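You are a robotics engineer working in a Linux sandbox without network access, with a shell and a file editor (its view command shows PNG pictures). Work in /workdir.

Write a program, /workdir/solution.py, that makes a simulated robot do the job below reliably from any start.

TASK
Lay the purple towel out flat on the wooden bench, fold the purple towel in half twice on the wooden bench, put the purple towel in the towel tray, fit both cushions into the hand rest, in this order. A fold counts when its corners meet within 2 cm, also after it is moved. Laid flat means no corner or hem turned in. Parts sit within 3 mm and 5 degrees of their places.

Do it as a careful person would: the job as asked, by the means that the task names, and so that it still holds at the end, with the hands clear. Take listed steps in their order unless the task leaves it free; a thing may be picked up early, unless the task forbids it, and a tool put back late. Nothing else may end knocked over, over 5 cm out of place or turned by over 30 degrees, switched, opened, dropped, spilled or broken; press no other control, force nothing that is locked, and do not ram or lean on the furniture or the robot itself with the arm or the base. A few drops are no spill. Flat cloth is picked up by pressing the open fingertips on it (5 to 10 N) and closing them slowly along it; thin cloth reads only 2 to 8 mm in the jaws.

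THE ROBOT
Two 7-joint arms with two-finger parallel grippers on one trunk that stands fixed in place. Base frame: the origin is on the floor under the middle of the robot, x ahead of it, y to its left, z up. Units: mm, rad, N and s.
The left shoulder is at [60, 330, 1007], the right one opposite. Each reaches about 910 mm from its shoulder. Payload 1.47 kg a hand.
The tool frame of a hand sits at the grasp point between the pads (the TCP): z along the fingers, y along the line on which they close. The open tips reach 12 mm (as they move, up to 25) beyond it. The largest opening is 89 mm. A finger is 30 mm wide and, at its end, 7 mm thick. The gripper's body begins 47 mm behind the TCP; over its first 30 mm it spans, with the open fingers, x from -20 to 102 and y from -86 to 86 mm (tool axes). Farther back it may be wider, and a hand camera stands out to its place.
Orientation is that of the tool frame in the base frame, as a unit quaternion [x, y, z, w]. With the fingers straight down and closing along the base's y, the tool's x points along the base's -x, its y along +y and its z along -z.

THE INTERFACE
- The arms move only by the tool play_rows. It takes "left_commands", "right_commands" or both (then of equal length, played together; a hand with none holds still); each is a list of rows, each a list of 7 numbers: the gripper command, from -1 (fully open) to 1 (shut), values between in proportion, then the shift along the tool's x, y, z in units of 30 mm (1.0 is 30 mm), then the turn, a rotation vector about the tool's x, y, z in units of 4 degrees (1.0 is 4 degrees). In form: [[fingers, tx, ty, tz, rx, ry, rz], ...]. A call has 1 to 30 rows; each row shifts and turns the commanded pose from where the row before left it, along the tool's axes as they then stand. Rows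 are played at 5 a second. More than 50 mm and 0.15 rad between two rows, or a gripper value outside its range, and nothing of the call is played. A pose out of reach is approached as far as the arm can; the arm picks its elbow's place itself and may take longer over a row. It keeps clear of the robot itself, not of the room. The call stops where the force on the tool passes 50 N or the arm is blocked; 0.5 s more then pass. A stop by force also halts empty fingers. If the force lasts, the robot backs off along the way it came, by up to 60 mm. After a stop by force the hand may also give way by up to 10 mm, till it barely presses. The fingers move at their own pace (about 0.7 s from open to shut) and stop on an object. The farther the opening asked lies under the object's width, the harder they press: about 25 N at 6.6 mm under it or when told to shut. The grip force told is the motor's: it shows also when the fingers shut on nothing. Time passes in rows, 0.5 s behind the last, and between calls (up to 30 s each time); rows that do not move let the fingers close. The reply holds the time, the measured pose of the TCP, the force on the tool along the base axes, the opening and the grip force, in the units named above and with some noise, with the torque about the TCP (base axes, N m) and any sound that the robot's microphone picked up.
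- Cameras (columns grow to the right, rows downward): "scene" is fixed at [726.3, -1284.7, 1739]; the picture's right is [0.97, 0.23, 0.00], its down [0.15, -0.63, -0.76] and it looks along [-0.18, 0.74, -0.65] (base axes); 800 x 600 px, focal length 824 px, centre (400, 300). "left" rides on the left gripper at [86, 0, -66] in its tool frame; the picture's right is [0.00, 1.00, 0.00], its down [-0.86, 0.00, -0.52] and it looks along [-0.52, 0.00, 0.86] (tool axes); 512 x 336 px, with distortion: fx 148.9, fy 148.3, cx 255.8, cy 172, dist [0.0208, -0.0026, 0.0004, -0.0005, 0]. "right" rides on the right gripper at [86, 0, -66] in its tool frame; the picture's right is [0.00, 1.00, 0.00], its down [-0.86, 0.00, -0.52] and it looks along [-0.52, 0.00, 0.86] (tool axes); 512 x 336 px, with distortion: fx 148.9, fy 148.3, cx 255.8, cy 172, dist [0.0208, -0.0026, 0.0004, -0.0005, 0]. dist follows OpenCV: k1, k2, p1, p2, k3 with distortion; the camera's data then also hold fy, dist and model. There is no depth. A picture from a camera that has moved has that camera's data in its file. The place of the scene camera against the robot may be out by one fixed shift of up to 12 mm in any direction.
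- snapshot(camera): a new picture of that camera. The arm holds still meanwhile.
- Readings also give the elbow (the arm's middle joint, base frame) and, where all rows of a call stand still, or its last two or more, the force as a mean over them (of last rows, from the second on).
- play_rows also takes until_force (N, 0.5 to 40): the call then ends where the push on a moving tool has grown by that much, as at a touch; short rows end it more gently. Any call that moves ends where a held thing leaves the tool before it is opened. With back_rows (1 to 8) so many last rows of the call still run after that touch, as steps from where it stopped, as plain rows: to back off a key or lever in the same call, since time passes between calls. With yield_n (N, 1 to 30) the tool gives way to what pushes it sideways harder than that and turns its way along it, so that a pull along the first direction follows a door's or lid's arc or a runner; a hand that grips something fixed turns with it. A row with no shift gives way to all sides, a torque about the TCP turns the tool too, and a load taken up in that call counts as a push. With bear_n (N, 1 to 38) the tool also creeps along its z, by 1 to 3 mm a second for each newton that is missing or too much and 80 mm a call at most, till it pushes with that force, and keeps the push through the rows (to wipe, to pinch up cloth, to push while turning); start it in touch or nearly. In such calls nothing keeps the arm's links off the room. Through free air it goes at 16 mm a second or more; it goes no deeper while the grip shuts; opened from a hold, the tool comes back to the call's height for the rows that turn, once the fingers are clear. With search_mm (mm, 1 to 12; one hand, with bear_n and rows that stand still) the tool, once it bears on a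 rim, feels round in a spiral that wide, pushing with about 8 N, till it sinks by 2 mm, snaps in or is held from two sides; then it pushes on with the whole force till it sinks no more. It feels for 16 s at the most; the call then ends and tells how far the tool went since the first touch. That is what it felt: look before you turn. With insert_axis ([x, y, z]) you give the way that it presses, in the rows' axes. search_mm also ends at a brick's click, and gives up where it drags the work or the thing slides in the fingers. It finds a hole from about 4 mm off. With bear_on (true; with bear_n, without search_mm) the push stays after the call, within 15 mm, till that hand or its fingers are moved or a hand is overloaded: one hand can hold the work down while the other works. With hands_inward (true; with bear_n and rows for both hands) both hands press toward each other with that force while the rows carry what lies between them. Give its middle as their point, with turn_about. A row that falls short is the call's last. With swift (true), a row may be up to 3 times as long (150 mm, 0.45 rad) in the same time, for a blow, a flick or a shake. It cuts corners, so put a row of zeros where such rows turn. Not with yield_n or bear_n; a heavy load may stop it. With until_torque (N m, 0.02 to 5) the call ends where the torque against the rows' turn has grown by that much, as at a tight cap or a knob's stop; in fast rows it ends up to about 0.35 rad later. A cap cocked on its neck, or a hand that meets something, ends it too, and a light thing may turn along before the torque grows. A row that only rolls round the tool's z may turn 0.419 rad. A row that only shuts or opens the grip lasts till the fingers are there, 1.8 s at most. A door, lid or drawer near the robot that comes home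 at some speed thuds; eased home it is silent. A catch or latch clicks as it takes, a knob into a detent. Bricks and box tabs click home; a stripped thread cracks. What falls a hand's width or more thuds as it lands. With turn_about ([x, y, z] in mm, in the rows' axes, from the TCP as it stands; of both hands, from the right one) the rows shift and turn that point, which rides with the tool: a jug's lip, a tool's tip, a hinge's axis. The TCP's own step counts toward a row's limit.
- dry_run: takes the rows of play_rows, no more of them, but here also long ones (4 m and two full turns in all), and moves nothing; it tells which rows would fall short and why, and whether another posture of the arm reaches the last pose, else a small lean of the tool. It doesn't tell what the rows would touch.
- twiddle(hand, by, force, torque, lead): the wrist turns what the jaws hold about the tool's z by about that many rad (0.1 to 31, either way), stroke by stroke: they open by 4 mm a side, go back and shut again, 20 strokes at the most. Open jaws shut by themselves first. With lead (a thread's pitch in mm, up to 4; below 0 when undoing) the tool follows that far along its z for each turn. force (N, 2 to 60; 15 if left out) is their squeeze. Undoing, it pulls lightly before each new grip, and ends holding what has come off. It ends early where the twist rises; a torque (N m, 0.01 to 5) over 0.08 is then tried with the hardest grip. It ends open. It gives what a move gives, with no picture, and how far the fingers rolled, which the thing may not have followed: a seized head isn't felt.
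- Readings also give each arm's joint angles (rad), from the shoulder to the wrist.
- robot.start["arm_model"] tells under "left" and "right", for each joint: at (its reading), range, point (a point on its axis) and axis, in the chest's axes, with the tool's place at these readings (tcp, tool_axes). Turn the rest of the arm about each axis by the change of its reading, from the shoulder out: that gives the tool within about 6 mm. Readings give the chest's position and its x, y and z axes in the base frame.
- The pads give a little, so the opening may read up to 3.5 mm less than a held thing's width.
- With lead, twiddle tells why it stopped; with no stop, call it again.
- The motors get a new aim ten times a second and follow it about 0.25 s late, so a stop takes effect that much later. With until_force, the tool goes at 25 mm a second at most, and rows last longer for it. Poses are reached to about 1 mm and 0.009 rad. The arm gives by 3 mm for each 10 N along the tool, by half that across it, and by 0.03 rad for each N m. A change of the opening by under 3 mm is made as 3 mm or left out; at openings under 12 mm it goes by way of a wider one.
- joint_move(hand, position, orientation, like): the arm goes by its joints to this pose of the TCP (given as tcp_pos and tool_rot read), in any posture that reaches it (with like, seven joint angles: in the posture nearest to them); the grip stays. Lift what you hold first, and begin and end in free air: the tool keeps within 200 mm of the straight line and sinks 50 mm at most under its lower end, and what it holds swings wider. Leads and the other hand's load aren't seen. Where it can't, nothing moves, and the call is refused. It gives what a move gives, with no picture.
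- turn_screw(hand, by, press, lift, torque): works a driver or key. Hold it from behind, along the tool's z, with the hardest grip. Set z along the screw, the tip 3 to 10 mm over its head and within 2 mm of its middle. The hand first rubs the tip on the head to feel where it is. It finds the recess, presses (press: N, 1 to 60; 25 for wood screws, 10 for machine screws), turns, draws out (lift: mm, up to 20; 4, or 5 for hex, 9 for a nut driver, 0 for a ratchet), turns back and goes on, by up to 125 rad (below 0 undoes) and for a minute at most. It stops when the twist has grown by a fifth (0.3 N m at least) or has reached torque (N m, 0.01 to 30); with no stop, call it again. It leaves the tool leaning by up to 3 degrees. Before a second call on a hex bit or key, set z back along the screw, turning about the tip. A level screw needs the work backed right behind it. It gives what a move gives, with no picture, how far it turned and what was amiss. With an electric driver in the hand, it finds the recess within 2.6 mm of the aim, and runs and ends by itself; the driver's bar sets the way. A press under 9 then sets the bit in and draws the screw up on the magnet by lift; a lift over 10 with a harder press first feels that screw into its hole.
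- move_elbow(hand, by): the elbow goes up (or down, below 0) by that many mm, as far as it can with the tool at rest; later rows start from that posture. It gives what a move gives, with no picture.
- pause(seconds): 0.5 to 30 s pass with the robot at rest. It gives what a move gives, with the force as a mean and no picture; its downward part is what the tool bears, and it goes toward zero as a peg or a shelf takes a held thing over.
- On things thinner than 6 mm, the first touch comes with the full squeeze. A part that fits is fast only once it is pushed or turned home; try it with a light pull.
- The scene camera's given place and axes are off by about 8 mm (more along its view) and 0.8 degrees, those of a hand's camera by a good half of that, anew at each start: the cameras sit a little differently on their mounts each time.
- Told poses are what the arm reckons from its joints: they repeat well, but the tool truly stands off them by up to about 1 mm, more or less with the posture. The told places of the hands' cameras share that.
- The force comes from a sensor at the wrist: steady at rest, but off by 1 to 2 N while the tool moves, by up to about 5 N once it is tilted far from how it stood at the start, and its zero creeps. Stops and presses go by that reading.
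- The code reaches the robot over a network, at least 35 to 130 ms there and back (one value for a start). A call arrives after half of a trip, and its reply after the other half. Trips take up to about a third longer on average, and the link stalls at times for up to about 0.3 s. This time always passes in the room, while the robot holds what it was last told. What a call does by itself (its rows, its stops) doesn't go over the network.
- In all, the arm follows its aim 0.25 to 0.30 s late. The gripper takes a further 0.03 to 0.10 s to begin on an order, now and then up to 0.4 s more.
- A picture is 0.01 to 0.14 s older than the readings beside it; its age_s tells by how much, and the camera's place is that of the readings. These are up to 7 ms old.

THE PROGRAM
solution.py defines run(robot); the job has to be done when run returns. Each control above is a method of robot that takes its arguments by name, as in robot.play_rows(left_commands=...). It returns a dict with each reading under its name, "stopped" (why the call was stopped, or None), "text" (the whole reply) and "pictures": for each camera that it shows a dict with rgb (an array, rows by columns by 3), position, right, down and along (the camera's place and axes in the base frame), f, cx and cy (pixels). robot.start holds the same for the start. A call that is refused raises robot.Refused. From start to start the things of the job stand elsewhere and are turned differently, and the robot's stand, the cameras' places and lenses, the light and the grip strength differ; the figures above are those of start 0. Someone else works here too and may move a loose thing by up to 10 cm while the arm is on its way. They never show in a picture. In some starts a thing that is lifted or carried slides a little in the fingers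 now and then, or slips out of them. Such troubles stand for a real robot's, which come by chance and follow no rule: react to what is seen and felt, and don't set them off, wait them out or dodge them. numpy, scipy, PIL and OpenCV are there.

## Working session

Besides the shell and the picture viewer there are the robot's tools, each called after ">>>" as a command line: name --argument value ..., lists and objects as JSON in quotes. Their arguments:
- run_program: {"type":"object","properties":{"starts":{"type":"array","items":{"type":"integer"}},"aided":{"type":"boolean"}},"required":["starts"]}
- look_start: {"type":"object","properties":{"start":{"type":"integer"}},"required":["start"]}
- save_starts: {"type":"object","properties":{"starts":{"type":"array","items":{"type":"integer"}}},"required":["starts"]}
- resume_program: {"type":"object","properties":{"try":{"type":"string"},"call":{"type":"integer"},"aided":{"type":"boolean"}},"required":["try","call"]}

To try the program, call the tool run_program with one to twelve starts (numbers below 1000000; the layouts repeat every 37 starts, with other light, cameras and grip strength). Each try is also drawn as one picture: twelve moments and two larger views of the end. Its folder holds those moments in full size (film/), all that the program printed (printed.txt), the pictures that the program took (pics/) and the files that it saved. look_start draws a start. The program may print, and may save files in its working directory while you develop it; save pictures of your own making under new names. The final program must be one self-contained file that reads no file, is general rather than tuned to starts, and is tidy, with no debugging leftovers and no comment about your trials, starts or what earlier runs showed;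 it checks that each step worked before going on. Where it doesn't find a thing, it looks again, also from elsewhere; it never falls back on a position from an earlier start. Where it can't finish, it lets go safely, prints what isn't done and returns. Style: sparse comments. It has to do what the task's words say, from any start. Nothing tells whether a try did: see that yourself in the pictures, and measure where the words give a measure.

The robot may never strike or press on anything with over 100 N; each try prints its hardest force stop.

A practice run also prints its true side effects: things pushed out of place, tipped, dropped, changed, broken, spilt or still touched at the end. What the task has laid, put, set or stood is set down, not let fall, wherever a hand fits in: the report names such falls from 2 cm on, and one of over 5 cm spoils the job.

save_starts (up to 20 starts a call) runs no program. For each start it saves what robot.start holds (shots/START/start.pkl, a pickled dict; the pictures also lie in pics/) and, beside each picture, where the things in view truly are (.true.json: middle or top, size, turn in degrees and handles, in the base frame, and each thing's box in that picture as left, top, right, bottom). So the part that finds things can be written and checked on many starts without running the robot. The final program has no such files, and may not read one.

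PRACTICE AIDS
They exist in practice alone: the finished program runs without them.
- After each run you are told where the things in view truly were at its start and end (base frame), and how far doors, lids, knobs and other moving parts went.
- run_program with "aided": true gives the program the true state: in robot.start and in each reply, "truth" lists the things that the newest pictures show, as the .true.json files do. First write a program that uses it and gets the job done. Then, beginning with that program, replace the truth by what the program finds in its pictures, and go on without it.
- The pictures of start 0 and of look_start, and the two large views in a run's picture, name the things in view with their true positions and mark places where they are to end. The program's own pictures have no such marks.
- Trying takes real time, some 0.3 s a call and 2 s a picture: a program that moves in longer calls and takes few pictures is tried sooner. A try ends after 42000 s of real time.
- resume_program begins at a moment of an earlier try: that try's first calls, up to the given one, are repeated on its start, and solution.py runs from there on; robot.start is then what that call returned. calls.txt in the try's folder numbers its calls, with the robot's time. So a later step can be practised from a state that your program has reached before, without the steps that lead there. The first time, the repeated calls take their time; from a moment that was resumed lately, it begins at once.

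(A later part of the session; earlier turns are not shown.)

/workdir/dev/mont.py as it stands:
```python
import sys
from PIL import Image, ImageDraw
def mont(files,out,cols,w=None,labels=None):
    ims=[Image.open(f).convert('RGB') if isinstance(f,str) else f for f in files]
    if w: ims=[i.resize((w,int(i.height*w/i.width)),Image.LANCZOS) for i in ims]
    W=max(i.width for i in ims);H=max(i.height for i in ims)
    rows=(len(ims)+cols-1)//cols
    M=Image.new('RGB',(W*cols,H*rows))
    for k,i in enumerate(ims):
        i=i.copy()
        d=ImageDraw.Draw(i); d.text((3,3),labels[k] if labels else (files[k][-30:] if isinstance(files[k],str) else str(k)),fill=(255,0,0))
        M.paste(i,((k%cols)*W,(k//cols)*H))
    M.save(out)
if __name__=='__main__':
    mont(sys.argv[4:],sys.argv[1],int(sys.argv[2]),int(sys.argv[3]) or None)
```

View /workdir/view/a.png

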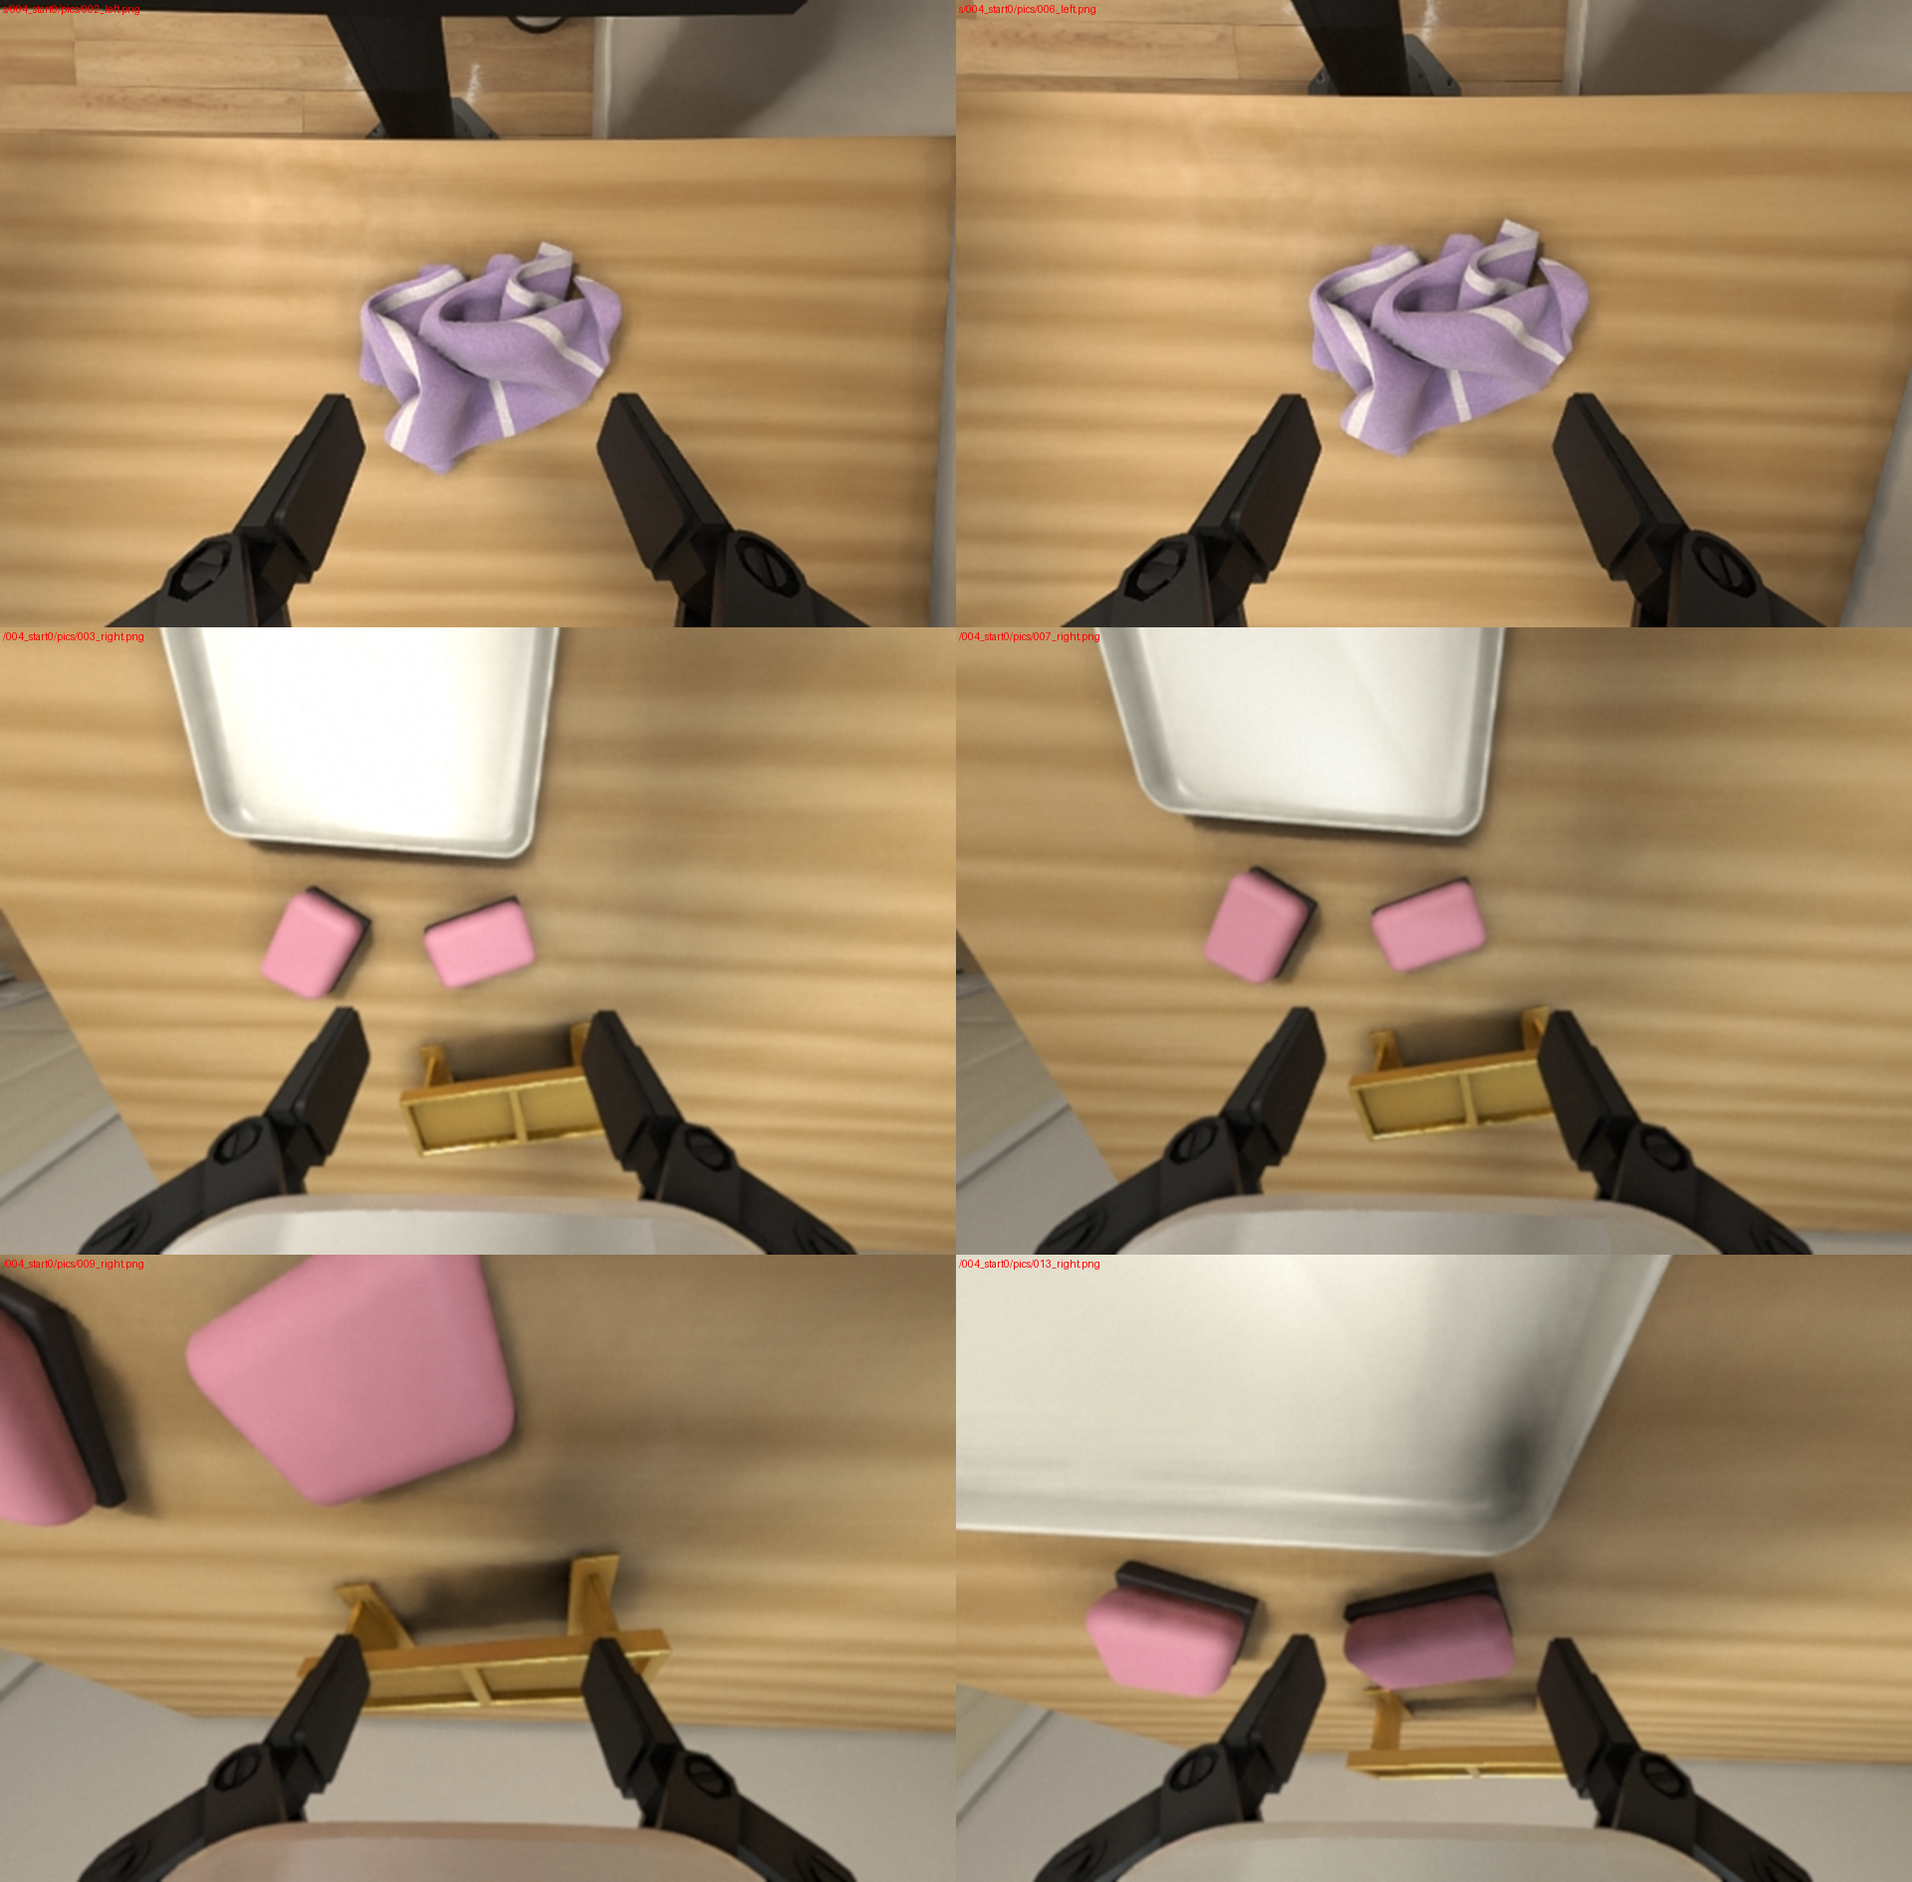

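View /workdir/runs/004_start0/film.png

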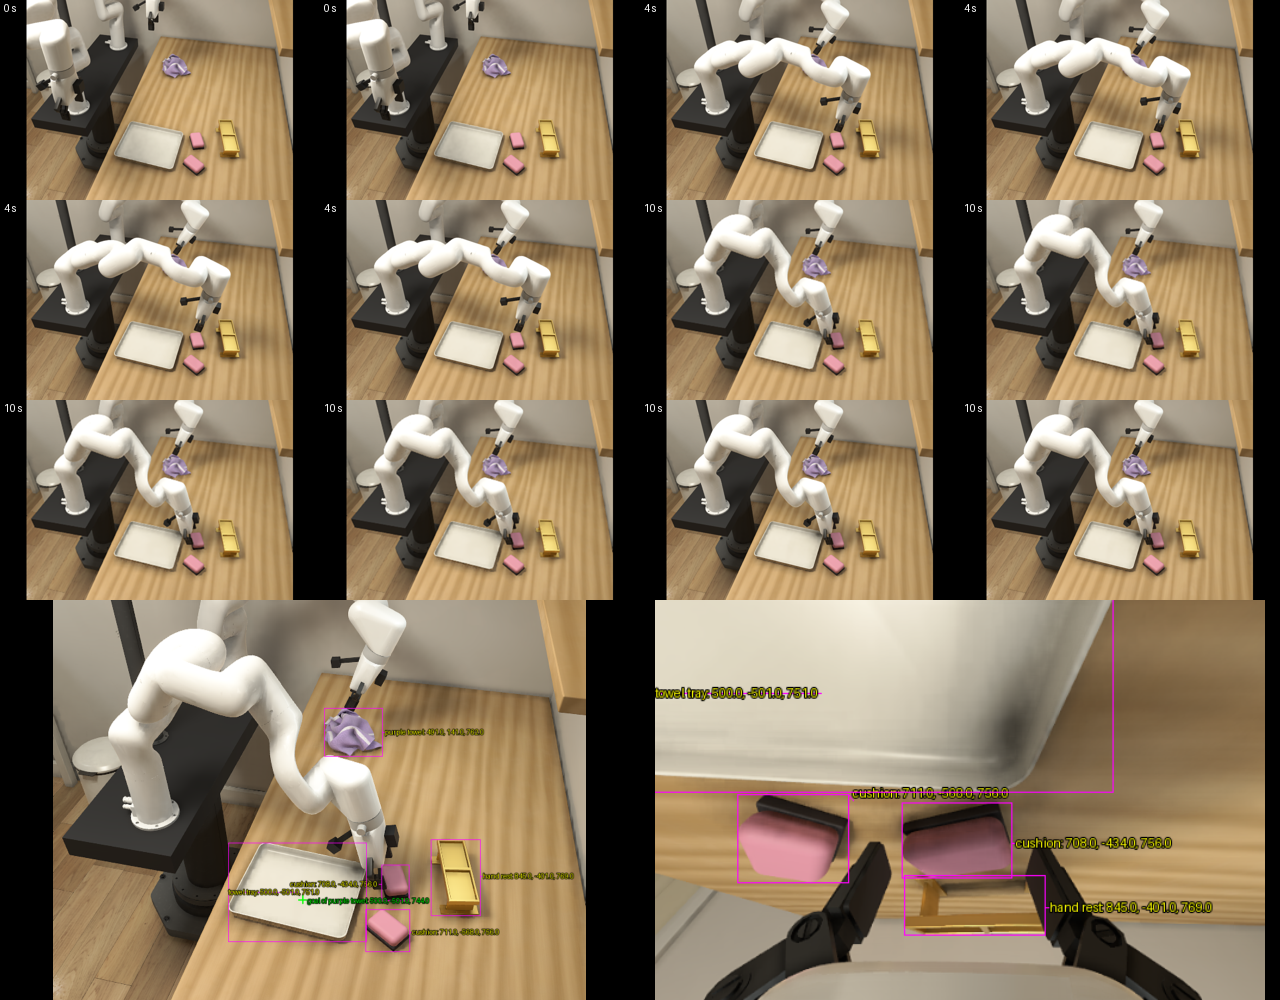

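```bash
cd /workdir; cat > dev/lib0.py <<'E'
import numpy as np, cv2, pickle, time
from scipy.spatial.transform import Rotation as Rot
np.set_printoptions(precision=1, suppress=True, linewidth=200)
Z = np.array([0, 0, 1.0])
SH = {'left': np.array([60, 330, 1007.]), 'right': np.array([60, -330, 1007.])}
def rz(a): return Rot.from_euler('z', a).as_matrix()
def hand(psi=0.0, tilt=0.0, roll=0.0):
    """camera towards psi (deg); tilt>0 points the fingers to the camera side"""
    return rz(np.radians(psi)) @ np.diag([1., -1, -1]) @ Rot.from_euler('y', tilt, degrees=True).as_matrix() @ Rot.from_euler('x', roll, degrees=True).as_matrix()
def gcmd(w): return float(np.clip(1 - 2 * w / 89.0, -1, 1))
def psi_of(R):
    x = R[:, 0] - R[2, 0] * (R[:, 2] - Z) / (R[2, 2] - 1)
    return np.arctan2(x[1], x[0])
def split(h, p, R):
    head = np.arctan2(*(p - SH[h])[[1, 0]])
    a = head + (psi_of(R) - head + np.pi) % (2 * np.pi) - np.pi
    return a, (rz(a) @ hand()).T @ R
class Bot:
    def __init__(s, robot):
        s.r = robot
        s.last = robot.start
        s.w = {h: (robot.start[h + '_gripper_width'] if robot.start[h + '_gripper_width']>12 else 0) for h in ('left', 'right')} if 'left_gripper_width' in robot.start else {}
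        s.n = 0
    def pos(s, h): return np.array(s.last[h + '_tcp_pos'], float)
    def rot(s, h): return Rot.from_quat(s.last[h + '_tool_rot']).as_matrix()
    def play(s, **k):
        s.last = s.r.play_rows(**k)
        if s.last['stopped']: print('STOP', s.last['stopped'])
        extra=[l for l in s.last['text'].split('\n') if not l.startswith(('time_s','left_','right_','chest','left joints','right joints'))]
        if extra: print('  TXT', extra)
        return s.last
    def rows(s, h, poses):
        p, R = s.pos(h), s.rot(h)
        out = []
        for q, Q, w in poses:
            out.append([gcmd(w)] + [float(v) for v in R.T @ (q - p) / 30] + [float(v) for v in np.degrees(Rot.from_matrix(R.T @ Q).as_rotvec()) / 4])
            p, R = q, Q
        return out
    def path(s, ways, step=40, **kw):
        """ways: {hand:[(pos,R,width),...]} same length"""
        cur = {h: (s.pos(h), s.rot(h), s.w[h]) for h in ways}
        seq = {h: [] for h in ways}
        for i in range(len(next(iter(ways.values())))):
            n, seg = 1, {}
            for h in ways:
                p, R, w = cur[h]
                q, Q, v = (tuple(ways[h][i]) + (None, None))[:3]
                q = p if q is None else np.array(q, float); Q = R if Q is None else Q; v = w if v is None else v
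                a, A = split(h, p, R); b, B = split(h, q, Q)
                t = Rot.from_matrix(A.T @ B).as_rotvec()
                n = max(n, int(np.ceil(np.linalg.norm(q - p) / step)), int(np.ceil((abs(b - a) + np.linalg.norm(t)) / 0.14)))
                seg[h] = (p, q, a, b, A, t, w, v); cur[h] = (q, Q, v)
            for h, (p, q, a, b, A, t, w, v) in seg.items():
                for k in np.arange(1, n + 1) / n:
                    seq[h].append((p + (q - p) * k, rz(a + (b - a) * k) @ hand() @ A @ Rot.from_rotvec(t * k).as_matrix(), v))
        N = len(next(iter(seq.values())))
        for i in range(0, N, 30):
            s.play(**{h + '_commands': s.rows(h, seq[h][i:i + 30]) for h in seq}, **kw)
            for h in seq: s.w[h] = seq[h][min(i + 29, N - 1)][2]
            if s.last['stopped']: break
        return s.last
    def move(s, step=40, **k):
        ways = {h: [k.pop(h)] for h in ('left', 'right') if h in k}
        return s.path(ways, step, **k)
    def grip(s, widths, n=1, hold=0, **kw):
        cmd = {}
        for h, w in widths.items():
            cmd[h + '_commands'] = [[gcmd(s.w[h] + (w - s.w[h]) * min(1, (k + 1) / n)), 0, 0, 0, 0, 0, 0] for k in range(n + hold)]
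            s.w[h] = w
        return s.play(**cmd, **kw)
    def snap(s, c, name=None):
        s.shot = s.r.snapshot(camera=c)
        p = s.shot['pictures'][c]
        if name: pickle.dump((p, s.shot.get('truth'), {k:v for k,v in s.last.items() if k!='pictures'}), open(name + '.pkl', 'wb'))
        return p
    def st(s, tag, *hs):
        print(tag, 't=%.1f' % s.last['time_s'], *[(h[0], s.last[h + '_tcp_pos'], 'F', s.last[h + '_contact_force'], 'w', s.last[h + '_gripper_width'], s.last[h + '_gripper_force']) for h in hs])
    def tw(s, tag=''):
        t = thing(s.last, 'purple towel')
        if t: print('   towel', tag, np.array(t[0]['own_corners']).astype(int).tolist(), t[0]['lies_open'], 'top', t[0]['top_z'], {k:v for k,v in t[0].items() if k not in('name','centre','corners','own_corners','lies_open','top_z','box')})
        return np.array(t[0]['own_corners']) if t else None
def thing(rep, name):
    return [o for o in rep['truth'] if o['name'] == name]
E
cat dev/lib0.py > solution.py; cat >> solution.py <<'E'
def run(robot):
    b = Bot(robot)
    C = b.tw()
    t0=time.time()
    b.move(left=([550,-20,900],hand(0),89), right=([420,-330,1000],hand(30)))
    b.move(left=([550,-20,770],))
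    for w in [89,60,40,20,0]:
        b.move(left=([550,-20,772],None,w)); b.grip({'left':w})
        b.move(left=([550,-20,745],),step=3,until_force=4); b.st('touch %d'%w,'left')
    print(b.last['text'])
    b.move(left=([550,-20,850],None,40))
    d=C[2]-np.array([491,141,743]); d[2]=0; d/=np.linalg.norm(d)
    p=C[2]-d*12
    psi=np.degrees(np.arctan2(d[1],d[0]))
    b.move(left=([p[0],p[1],850],hand(psi),40))
    b.snap('left')
    b.move(left=([p[0],p[1],775],))
    b.snap('left')
    b.move(left=([p[0],p[1],745],),step=3,until_force=4); b.st('touch','left'); b.tw()
    b.grip({'left':0},n=10,hold=2,bear_n=7); b.st('shut','left'); b.tw()
    b.snap('left')
    b.move(left=([p[0],p[1],830],),step=15); b.st('up','left'); b.tw()
    b.snap('left')
    b.move(left=([500,100,1230],),right=([450,-150,950],hand(75,50))); b.st('up','left'); b.tw()
    b.snap('left');b.snap('right');b.snap('scene')
    b.move(left=([500,250,1150],))
    b.path({'left':[([500,200,1050],),([500,-100,800],),([500,-170,770],)],'right':[([420,-330,1000],hand(30)),(None,),(None,)]},step=30); b.st('down','left'); b.tw()
    b.snap('left');b.snap('right');b.snap('scene')
    print(time.time()-t0)
E
```

```text
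(no output)
```

>>> run_program --starts '[0]' --aided true

```text
start 0: the program ran to its end; ended at 50 s after 36 calls; force stops 0; side effects: mani towel is still touched; picture: runs/005_start0/film.png
truly, at the start (base frame, mm): purple towel middle [491.0, 141.0, 762.0], its own corners [[407.0, 194.0, 743.0], [494.0, 86.0, 743.0], [607.0, 109.0, 743.0], [438.0, 219.0, 755.0]], 26% lying open; wooden bench top [730.0, -145.0, 740.0], turned 90.0 degrees; mani tray top [500.0, -501.0, 744.0], turned -94.0 degrees; hand rest middle [845.0, -401.0, 769.0], turned -79.0 degrees; cushion middle [708.0, -434.0, 756.0], turned -70.0 degrees; cushion middle [711.0, -568.0, 756.0], turned -34.0 degrees; towel tray middle [500.0, -501.0, 751.0], turned -94.0 degrees
truly, at the end (base frame, mm): purple towel middle [458.0, -9.0, 754.0], its own corners [[434.0, 202.0, 743.0], [485.0, 34.0, 743.0], [515.0, -176.0, 757.0], [519.0, -45.0, 743.0]], 36% lying open; wooden bench top [730.0, -145.0, 740.0], turned 90.0 degrees; mani tray top [500.0, -501.0, 744.0], turned -94.0 degrees; hand rest middle [845.0, -401.0, 769.0], turned -79.0 degrees; cushion middle [708.0, -434.0, 756.0], turned -70.0 degrees; cushion middle [711.0, -568.0, 756.0], turned -34.0 degrees; towel tray middle [500.0, -501.0, 751.0], turned -94.0 degrees
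ow's line, as far along as the tool got
  TXT ["stopped in row 4 (left hand): the force on the tool changed by as much as was asked; the commanded pose now lies on the row's line, as far along as the tool got"]
touch 0 t=27.8 ('l', [550.1, -19.7, 764.2], 'F', [0.3, -0.4, -0.4], 'w', 0.0, 20.6)
time_s: 27.8
left_tcp_pos: [550.1, -19.7, 764.2]
left_tool_rot: [1.0, -0.003, -0.001, 0.0]
left_contact_force: [0.3, -0.4, -0.4]
left_wrist_torque: [0.03, 0.06, -0.01]
left_gripper_width: 0.0
left_gripper_force: 20.6
left_joint angles: [0.679, 0.7, -0.072, 1.653, 0.065, 0.791, 0.574]
left_elbow: [240.0, 188.8, 1196.9]
right_tcp_pos: [419.4, -330.0, 1000.5]
right_tool_rot: [0.966, 0.26, -0.003, 0.003]
right_contact_force: [-0.2, -0.1, 0.4]
right_wrist_torque: [0.0, -0.03, 0.01]
right_gripper_width: 88.7
right_gripper_force: 0.0
right_joint angles: [0.527, -0.44, -0.45, 2.323, -0.202, 1.23, -0.34]
right_elbow: [1.0, -390.9, 1291.8]
left joints allow a turn about the tool's z of: [4.189, -2.967]
chest position: [0.1, 0.1, 1007.1]
chest axes: [[1.0, 0.0, 0.0], [0.0, 1.0, 0.0], [0.0, 0.0, 1.0]]
stopped in row 4 (left hand): the force on the tool changed by as much as was asked; the commanded pose now lies on the row's line, as far along as the tool got
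STOP stopped in row 4 (left hand): the force on the tool changed by as much as was asked; the commanded pose now lies on the row's line, as far along as the tool got
  TXT ["stopped in row 4 (left hand): the force on the tool changed by as much as was asked; the commanded pose now lies on the row's line, as far along as the tool got"]
touch t=33.2 ('l', [596.6, 111.7, 770.7], 'F', [0.0, -0.3, 2.1], 'w', 40.0, 0.7)
   towel  [[407, 194, 743], [494, 86, 743], [610, 110, 743], [438, 218, 755]] 0.25 top 806.0 {}
shut t=36.8 ('l', [596.3, 110.3, 770.0], 'F', [-0.1, -1.5, 6.9], 'w', 6.8, 15.0)
   towel  [[407, 194, 743], [494, 86, 743], [609, 106, 753], [444, 218, 759]] 0.25 top 806.0 {}
up t=38.4 ('l', [593.6, 113.2, 825.4], 'F', [-0.2, -0.3, -0.5], 'w', 6.5, 14.6)
   towel  [[407, 194, 743], [494, 87, 743], [607, 109, 808], [488, 301, 743]] 0.28 top 821.0 {}
up t=41.5 ('l', [502.4, 101.1, 1231.2], 'F', [-0.1, -0.3, -0.8], 'w', 6.5, 14.8)
   towel  [[407, 179, 856], [489, 104, 975], [516, 97, 1214], [524, 192, 994]] 0.11 top 1224.0 {}
down t=49.7 ('l', [502.2, -172.3, 773.2], 'F', [-1.2, 1.6, 7.4], 'w', 6.8, 15.5)
   towel  [[434, 202, 743], [485, 35, 743], [515, -176, 756], [519, -44, 743]] 0.36 top 780.0 {}
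296.58417868614197
```

```bash
cd /workdir; R=$(ls -d runs/* | tail -1); head -30 $R/printed.txt; python3 dev/mont.py view/a.png 3 640 $(ls $R/pics/*.png | grep -v 000_)
```

```text
   towel  [[407, 194, 743], [494, 86, 743], [607, 109, 743], [438, 219, 755]] 0.26 top 807.0 {}
STOP stopped in row 9 (left hand): the force on the tool changed by as much as was asked; the commanded pose now lies on the row's line, as far along as the tool got
  TXT ["stopped in row 9 (left hand): the force on the tool changed by as much as was asked; the commanded pose now lies on the row's line, as far along as the tool got"]
touch 89 t=13.1 ('l', [549.8, -20.7, 752.1], 'F', [0.1, 0.5, 0.9], 'w', 88.7, 0.4)
STOP stopped in row 6 (left hand): the force on the tool changed by as much as was asked; the commanded pose now lies on the row's line, as far along as the tool got
  TXT ["stopped in row 6 (left hand): the force on the tool changed by as much as was asked; the commanded pose now lies on the row's line, as far along as the tool got"]
touch 60 t=17.0 ('l', [550.0, -19.9, 760.9], 'F', [0.0, -0.8, 0.5], 'w', 60.0, 0.2)
STOP stopped in row 5 (left hand): the force on the tool changed by as much as was asked; the commanded pose now lies on the row's line, as far along as the tool got
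  TXT ["stopped in row 5 (left hand): the force on the tool changed by as much as was asked; the commanded pose now lies on the row's line, as far along as the tool got"]
touch 40 t=20.7 ('l', [549.9, -20.3, 764.0], 'F', [-0.5, 0.1, 0.5], 'w', 40.0, 0.1)
STOP stopped in row 4 (left hand): the force on the tool changed by as much as was asked; the commanded pose now lies on the row's line, as far along as the tool got
  TXT ["stopped in row 4 (left hand): the force on the tool changed by as much as was asked; the commanded pose now lies on the row's line, as far along as the tool got"]
touch 20 t=24.3 ('l', [549.8, -20.1, 765.0], 'F', [-0.3, -0.5, 0.3], 'w', 20.1, 0.1)
STOP stopped in row 4 (left hand): the force on the tool changed by as much as was asked; the commanded pose now lies on the row's line, as far along as the tool got
  TXT ["stopped in row 4 (left hand): the force on the tool changed by as much as was asked; the commanded pose now lies on the row's line, as far along as the tool got"]
touch 0 t=27.8 ('l', [550.1, -19.7, 764.2], 'F', [0.3, -0.4, -0.4], 'w', 0.0, 20.6)
time_s: 27.8
left_tcp_pos: [550.1, -19.7, 764.2]
left_tool_rot: [1.0, -0.003, -0.001, 0.0]
left_contact_force: [0.3, -0.4, -0.4]
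left_wrist_torque: [0.03, 0.06, -0.01]
left_gripper_width: 0.0
left_gripper_force: 20.6
left_joint angles: [0.679, 0.7, -0.072, 1.653, 0.065, 0.791, 0.574]
left_elbow: [240.0, 188.8, 1196.9]
right_tcp_pos: [419.4, -330.0, 1000.5]
right_tool_rot: [0.966, 0.26, -0.003, 0.003]
right_contact_force: [-0.2, -0.1, 0.4]
right_wrist_torque: [0.0, -0.03, 0.01]
right_gripper_width: 88.7
```

View /workdir/view/a.png

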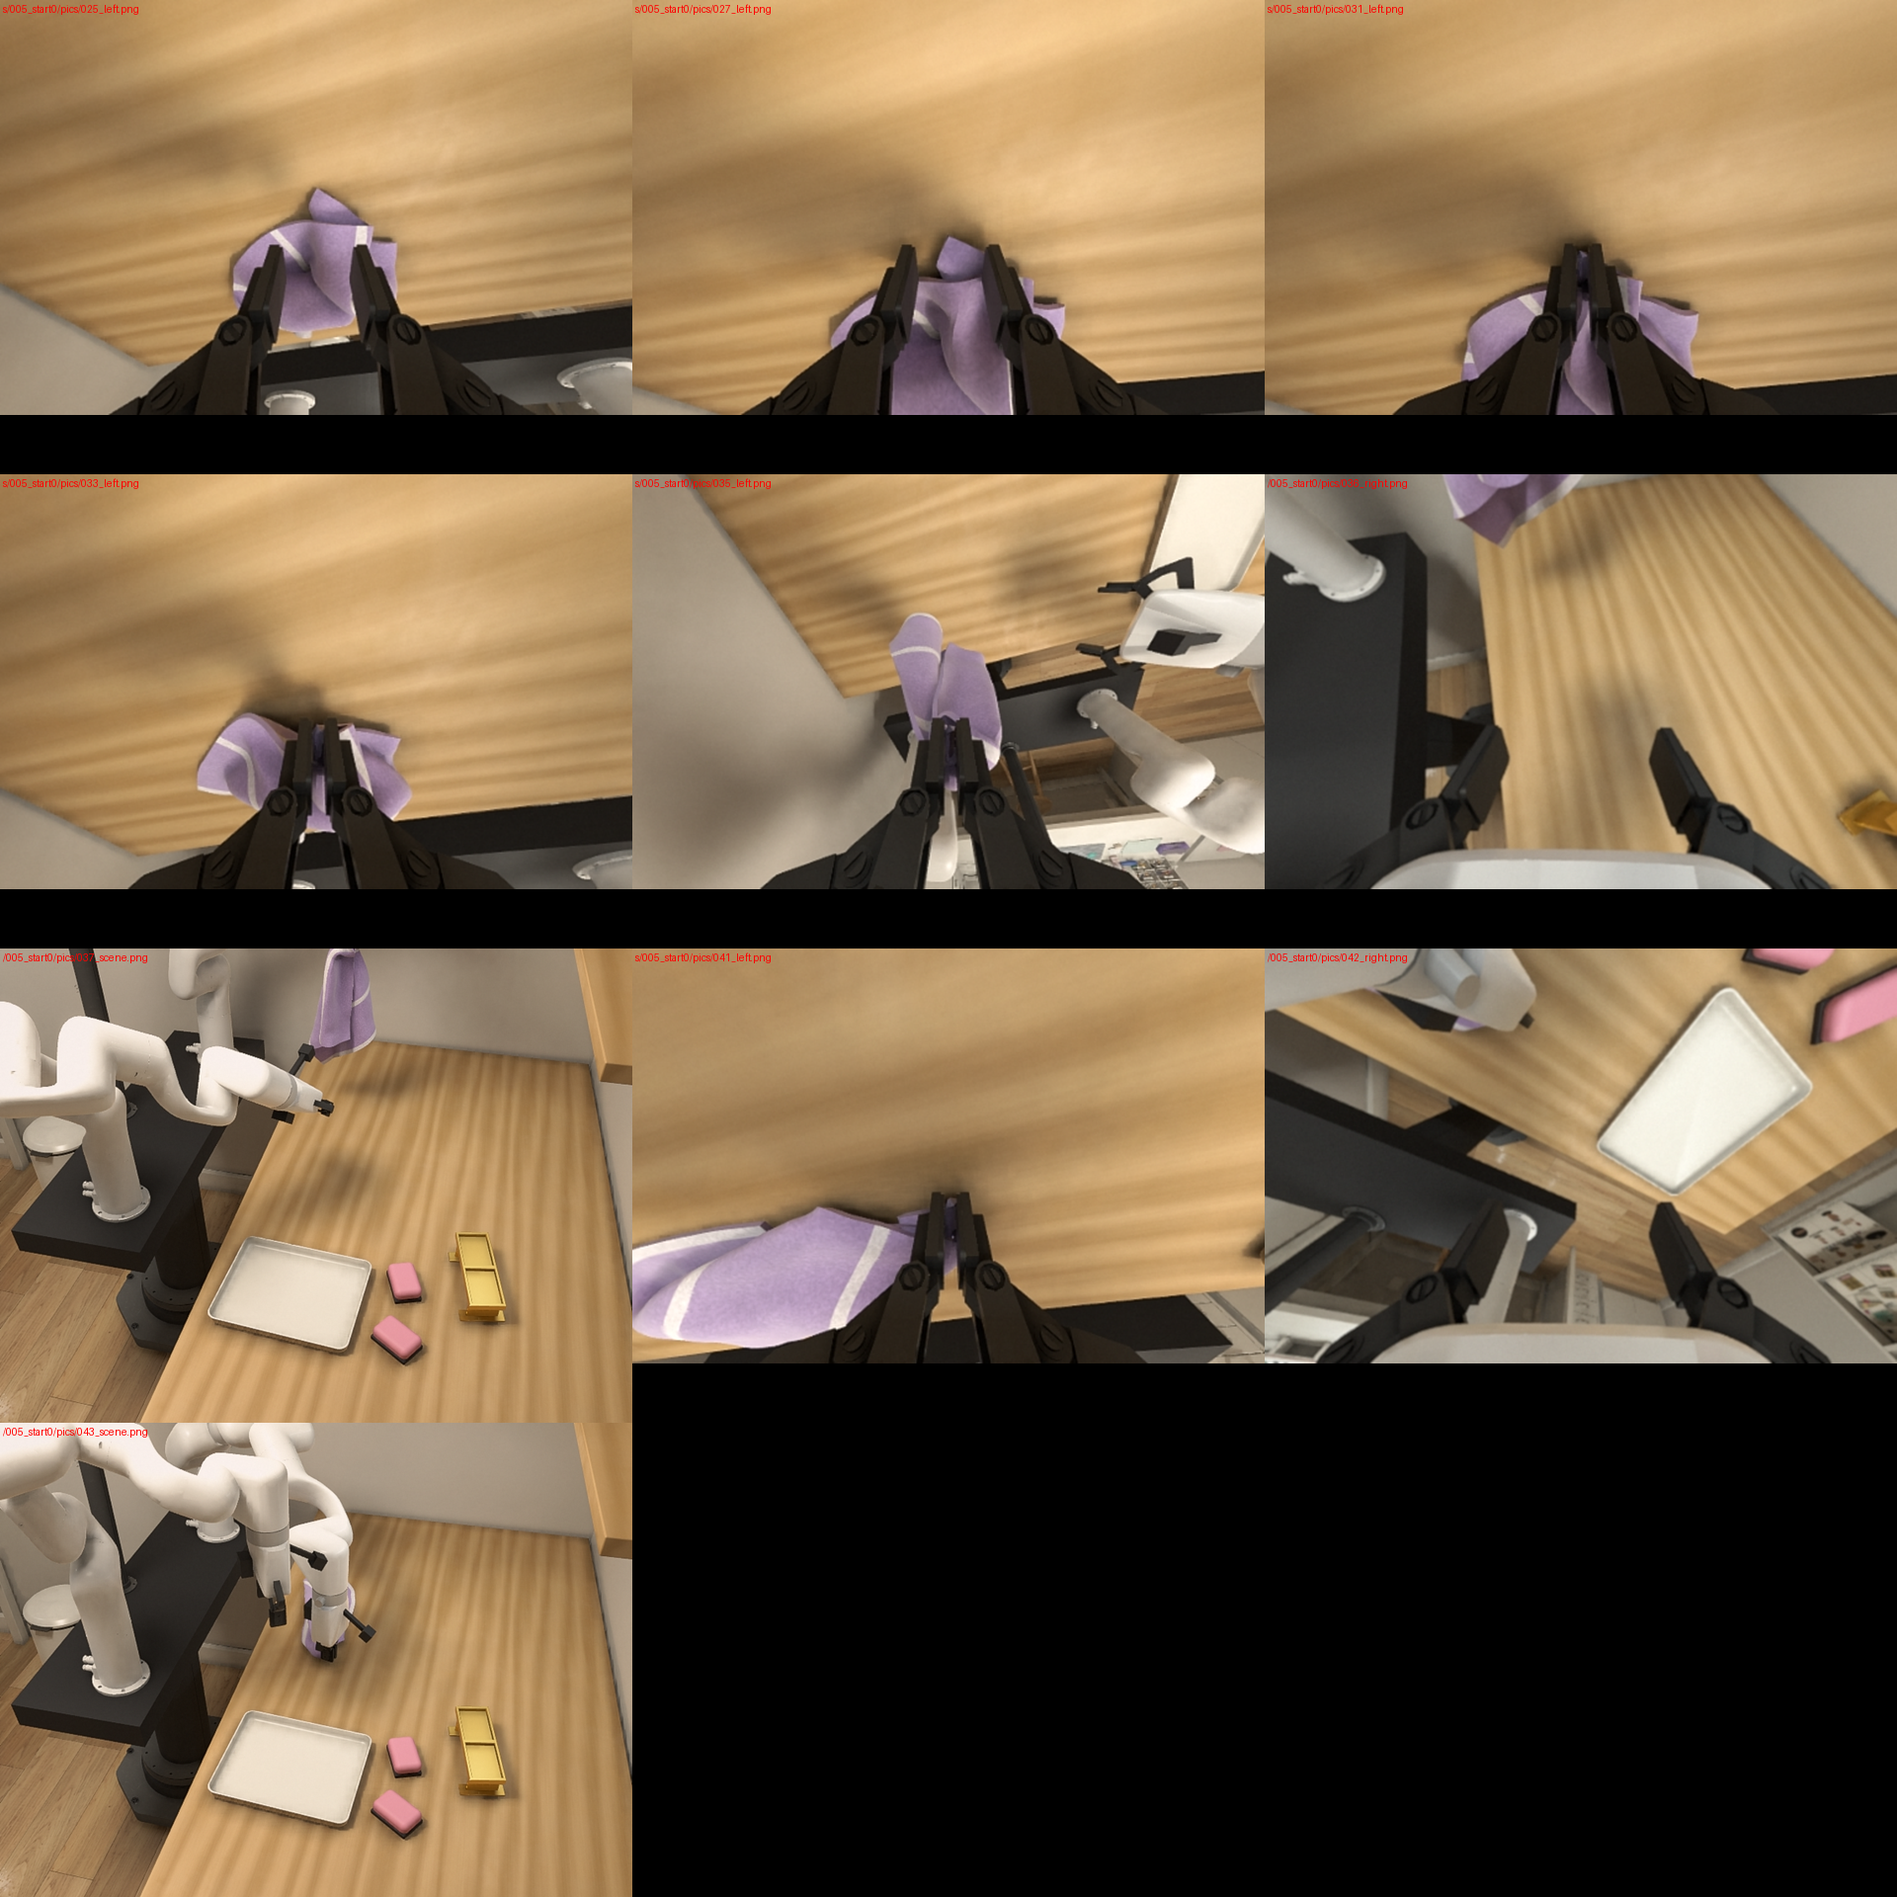

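```bash
cd /workdir; which gcc cc g++ clang tcc; python3 -c "import mujoco" ; python3 -c "import numba"; python3 -c "import matplotlib"; python3 -c "import skimage"
python3 - <<'E'
s=open('dev/lib0.py').read()
s=s.replace("if s.last['stopped']: print('STOP', s.last['stopped'])\n","")
s=s.replace("                extra=","        extra=")
s=s.replace("if extra: print('  TXT', extra)","if extra: print('  TXT', [e[:150] for e in extra if 'as much as was asked' not in e] or 'touch')")
s+='''
def tip(w): return float(np.interp(w,[0,20,40,60,89],[24.4,25,24,20.9,12.1]))
CAM=np.array([86,0,-66.])
def view_pose(xy, H=330, psi=0, tilt=15):
    R=hand(psi,tilt)
    return np.array([xy[0],xy[1],740+H])-R@CAM, R
PARK={'left':([400,300,1020],hand(0),89),'right':([400,-400,1020],hand(0),89)}
def near_psi(h,p,psi,pref=None):
    head=np.degrees(np.arctan2(*(p-SH[h][:2])[[1,0]])) if pref is None else pref
    return head+(psi-head+90)%180-90
def pinch(b, g, w=40, f=7):
    """g: {hand:(xy,psi)}"""
    b.path({h:[([*p,850],hand(a),w),([*p,740+tip(w)+12],)] for h,(p,a) in g.items()})
    b.grip({h:w for h in g},n=1,hold=3,bear_n=f); b.st('press',*g)
    b.grip({h:0 for h in g},n=6,hold=1,bear_n=f); b.st('shut',*g); b.tw()
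'''
open('dev/lib0.py','w').write(s)
E
cat dev/lib0.py > solution.py; cat >> solution.py <<'E'
def run(robot):
    b = Bot(robot)
    t0=time.time(); print('wall',t0)
    C = b.tw(); M=np.array(thing(b.last,'purple towel')[0]['centre'])
    b.move(left=view_pose(M,230,0,20)+(89,), right=PARK['right']); b.snap('left','v0')
    def at(i,ins=14):
        C=b.tw(); M=np.array(thing(b.last,'purple towel')[0]['centre'])
        d=(C[i]-M)[:2]; d/=np.linalg.norm(d)
        return C[i][:2]-d*ins, np.degrees(np.arctan2(d[1],d[0]))
    p,a=at(2)
    pinch(b,{'left':(p,near_psi('left',p,a))})
    q=np.array([540,-140])
    b.path({'left':[([*p,830],),([*q,800],hand(-60)),([*q,768],)]},step=35); b.st('drag','left'); b.tw()
    b.grip({'left':50}); b.tw()
    M=np.array(thing(b.last,'purple towel')[0]['centre'])
    b.path({'left':[([*q,850],),view_pose(M,300,0,15)+(89,)]}); b.snap('left','v1'); b.snap('scene')
    print('wall',time.time()-t0)
    p,a=at(3); q,c=at(2)
    pinch(b,{'left':(p,near_psi('left',p,a)),'right':(q,near_psi('right',q,c))})
    d=np.linalg.norm(p-q); d=min(d,240)
    b.path({'left':[([*p,850],),([420,d/2,1100],hand(0))],'right':[([*q,850],),([420,-d/2,1100],hand(0))]}); b.st('up','left','right'); b.tw()
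    for d in range(240,330,10):
        b.move(left=([420,d/2,1100],),right=([420,-d/2,1100],)); b.st('d%d'%d,'left','right'); b.tw()
        if b.last['right_contact_force'][1]-b.last['left_contact_force'][1]>5: break
    b.snap('left'); b.snap('right'); b.snap('scene')
    d-=10
    b.path({h:[([380,s*d/2,1080],),([660,s*d/2,800],),([690,s*d/2,772],)] for h,s in (('left',1),('right',-1))},step=30); b.st('laid','left','right'); b.tw()
    b.snap('scene')
    b.grip({'left':50,'right':50}); b.tw()
    b.path({'left':[([690,d/2,850],),view_pose([540,0],330,0,15)+(89,)],'right':[([690,-d/2,850],),PARK['right']]}); b.snap('left','v2'); b.snap('scene'); b.tw()
    print('wall',time.time()-t0)
E
python3 -m py_compile solution.py
```

```text
which: no gcc in (/usr/local/sbin:/usr/local/bin:/usr/sbin:/usr/bin:/sbin:/bin)
which: no cc in (/usr/local/sbin:/usr/local/bin:/usr/sbin:/usr/bin:/sbin:/bin)
which: no g++ in (/usr/local/sbin:/usr/local/bin:/usr/sbin:/usr/bin:/sbin:/bin)
which: no clang in (/usr/local/sbin:/usr/local/bin:/usr/sbin:/usr/bin:/sbin:/bin)
which: no tcc in (/usr/local/sbin:/usr/local/bin:/usr/sbin:/usr/bin:/sbin:/bin)
Traceback (most recent call last):
  File "<string>", line 1, in <module>
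    import numba
ModuleNotFoundError: No module named 'numba'
Traceback (most recent call last):
  File "<string>", line 1, in <module>
    import matplotlib
ModuleNotFoundError: No module named 'matplotlib'
Traceback (most recent call last):
  File "<string>", line 1, in <module>
    import skimage
ModuleNotFoundError: No module named 'skimage'
```

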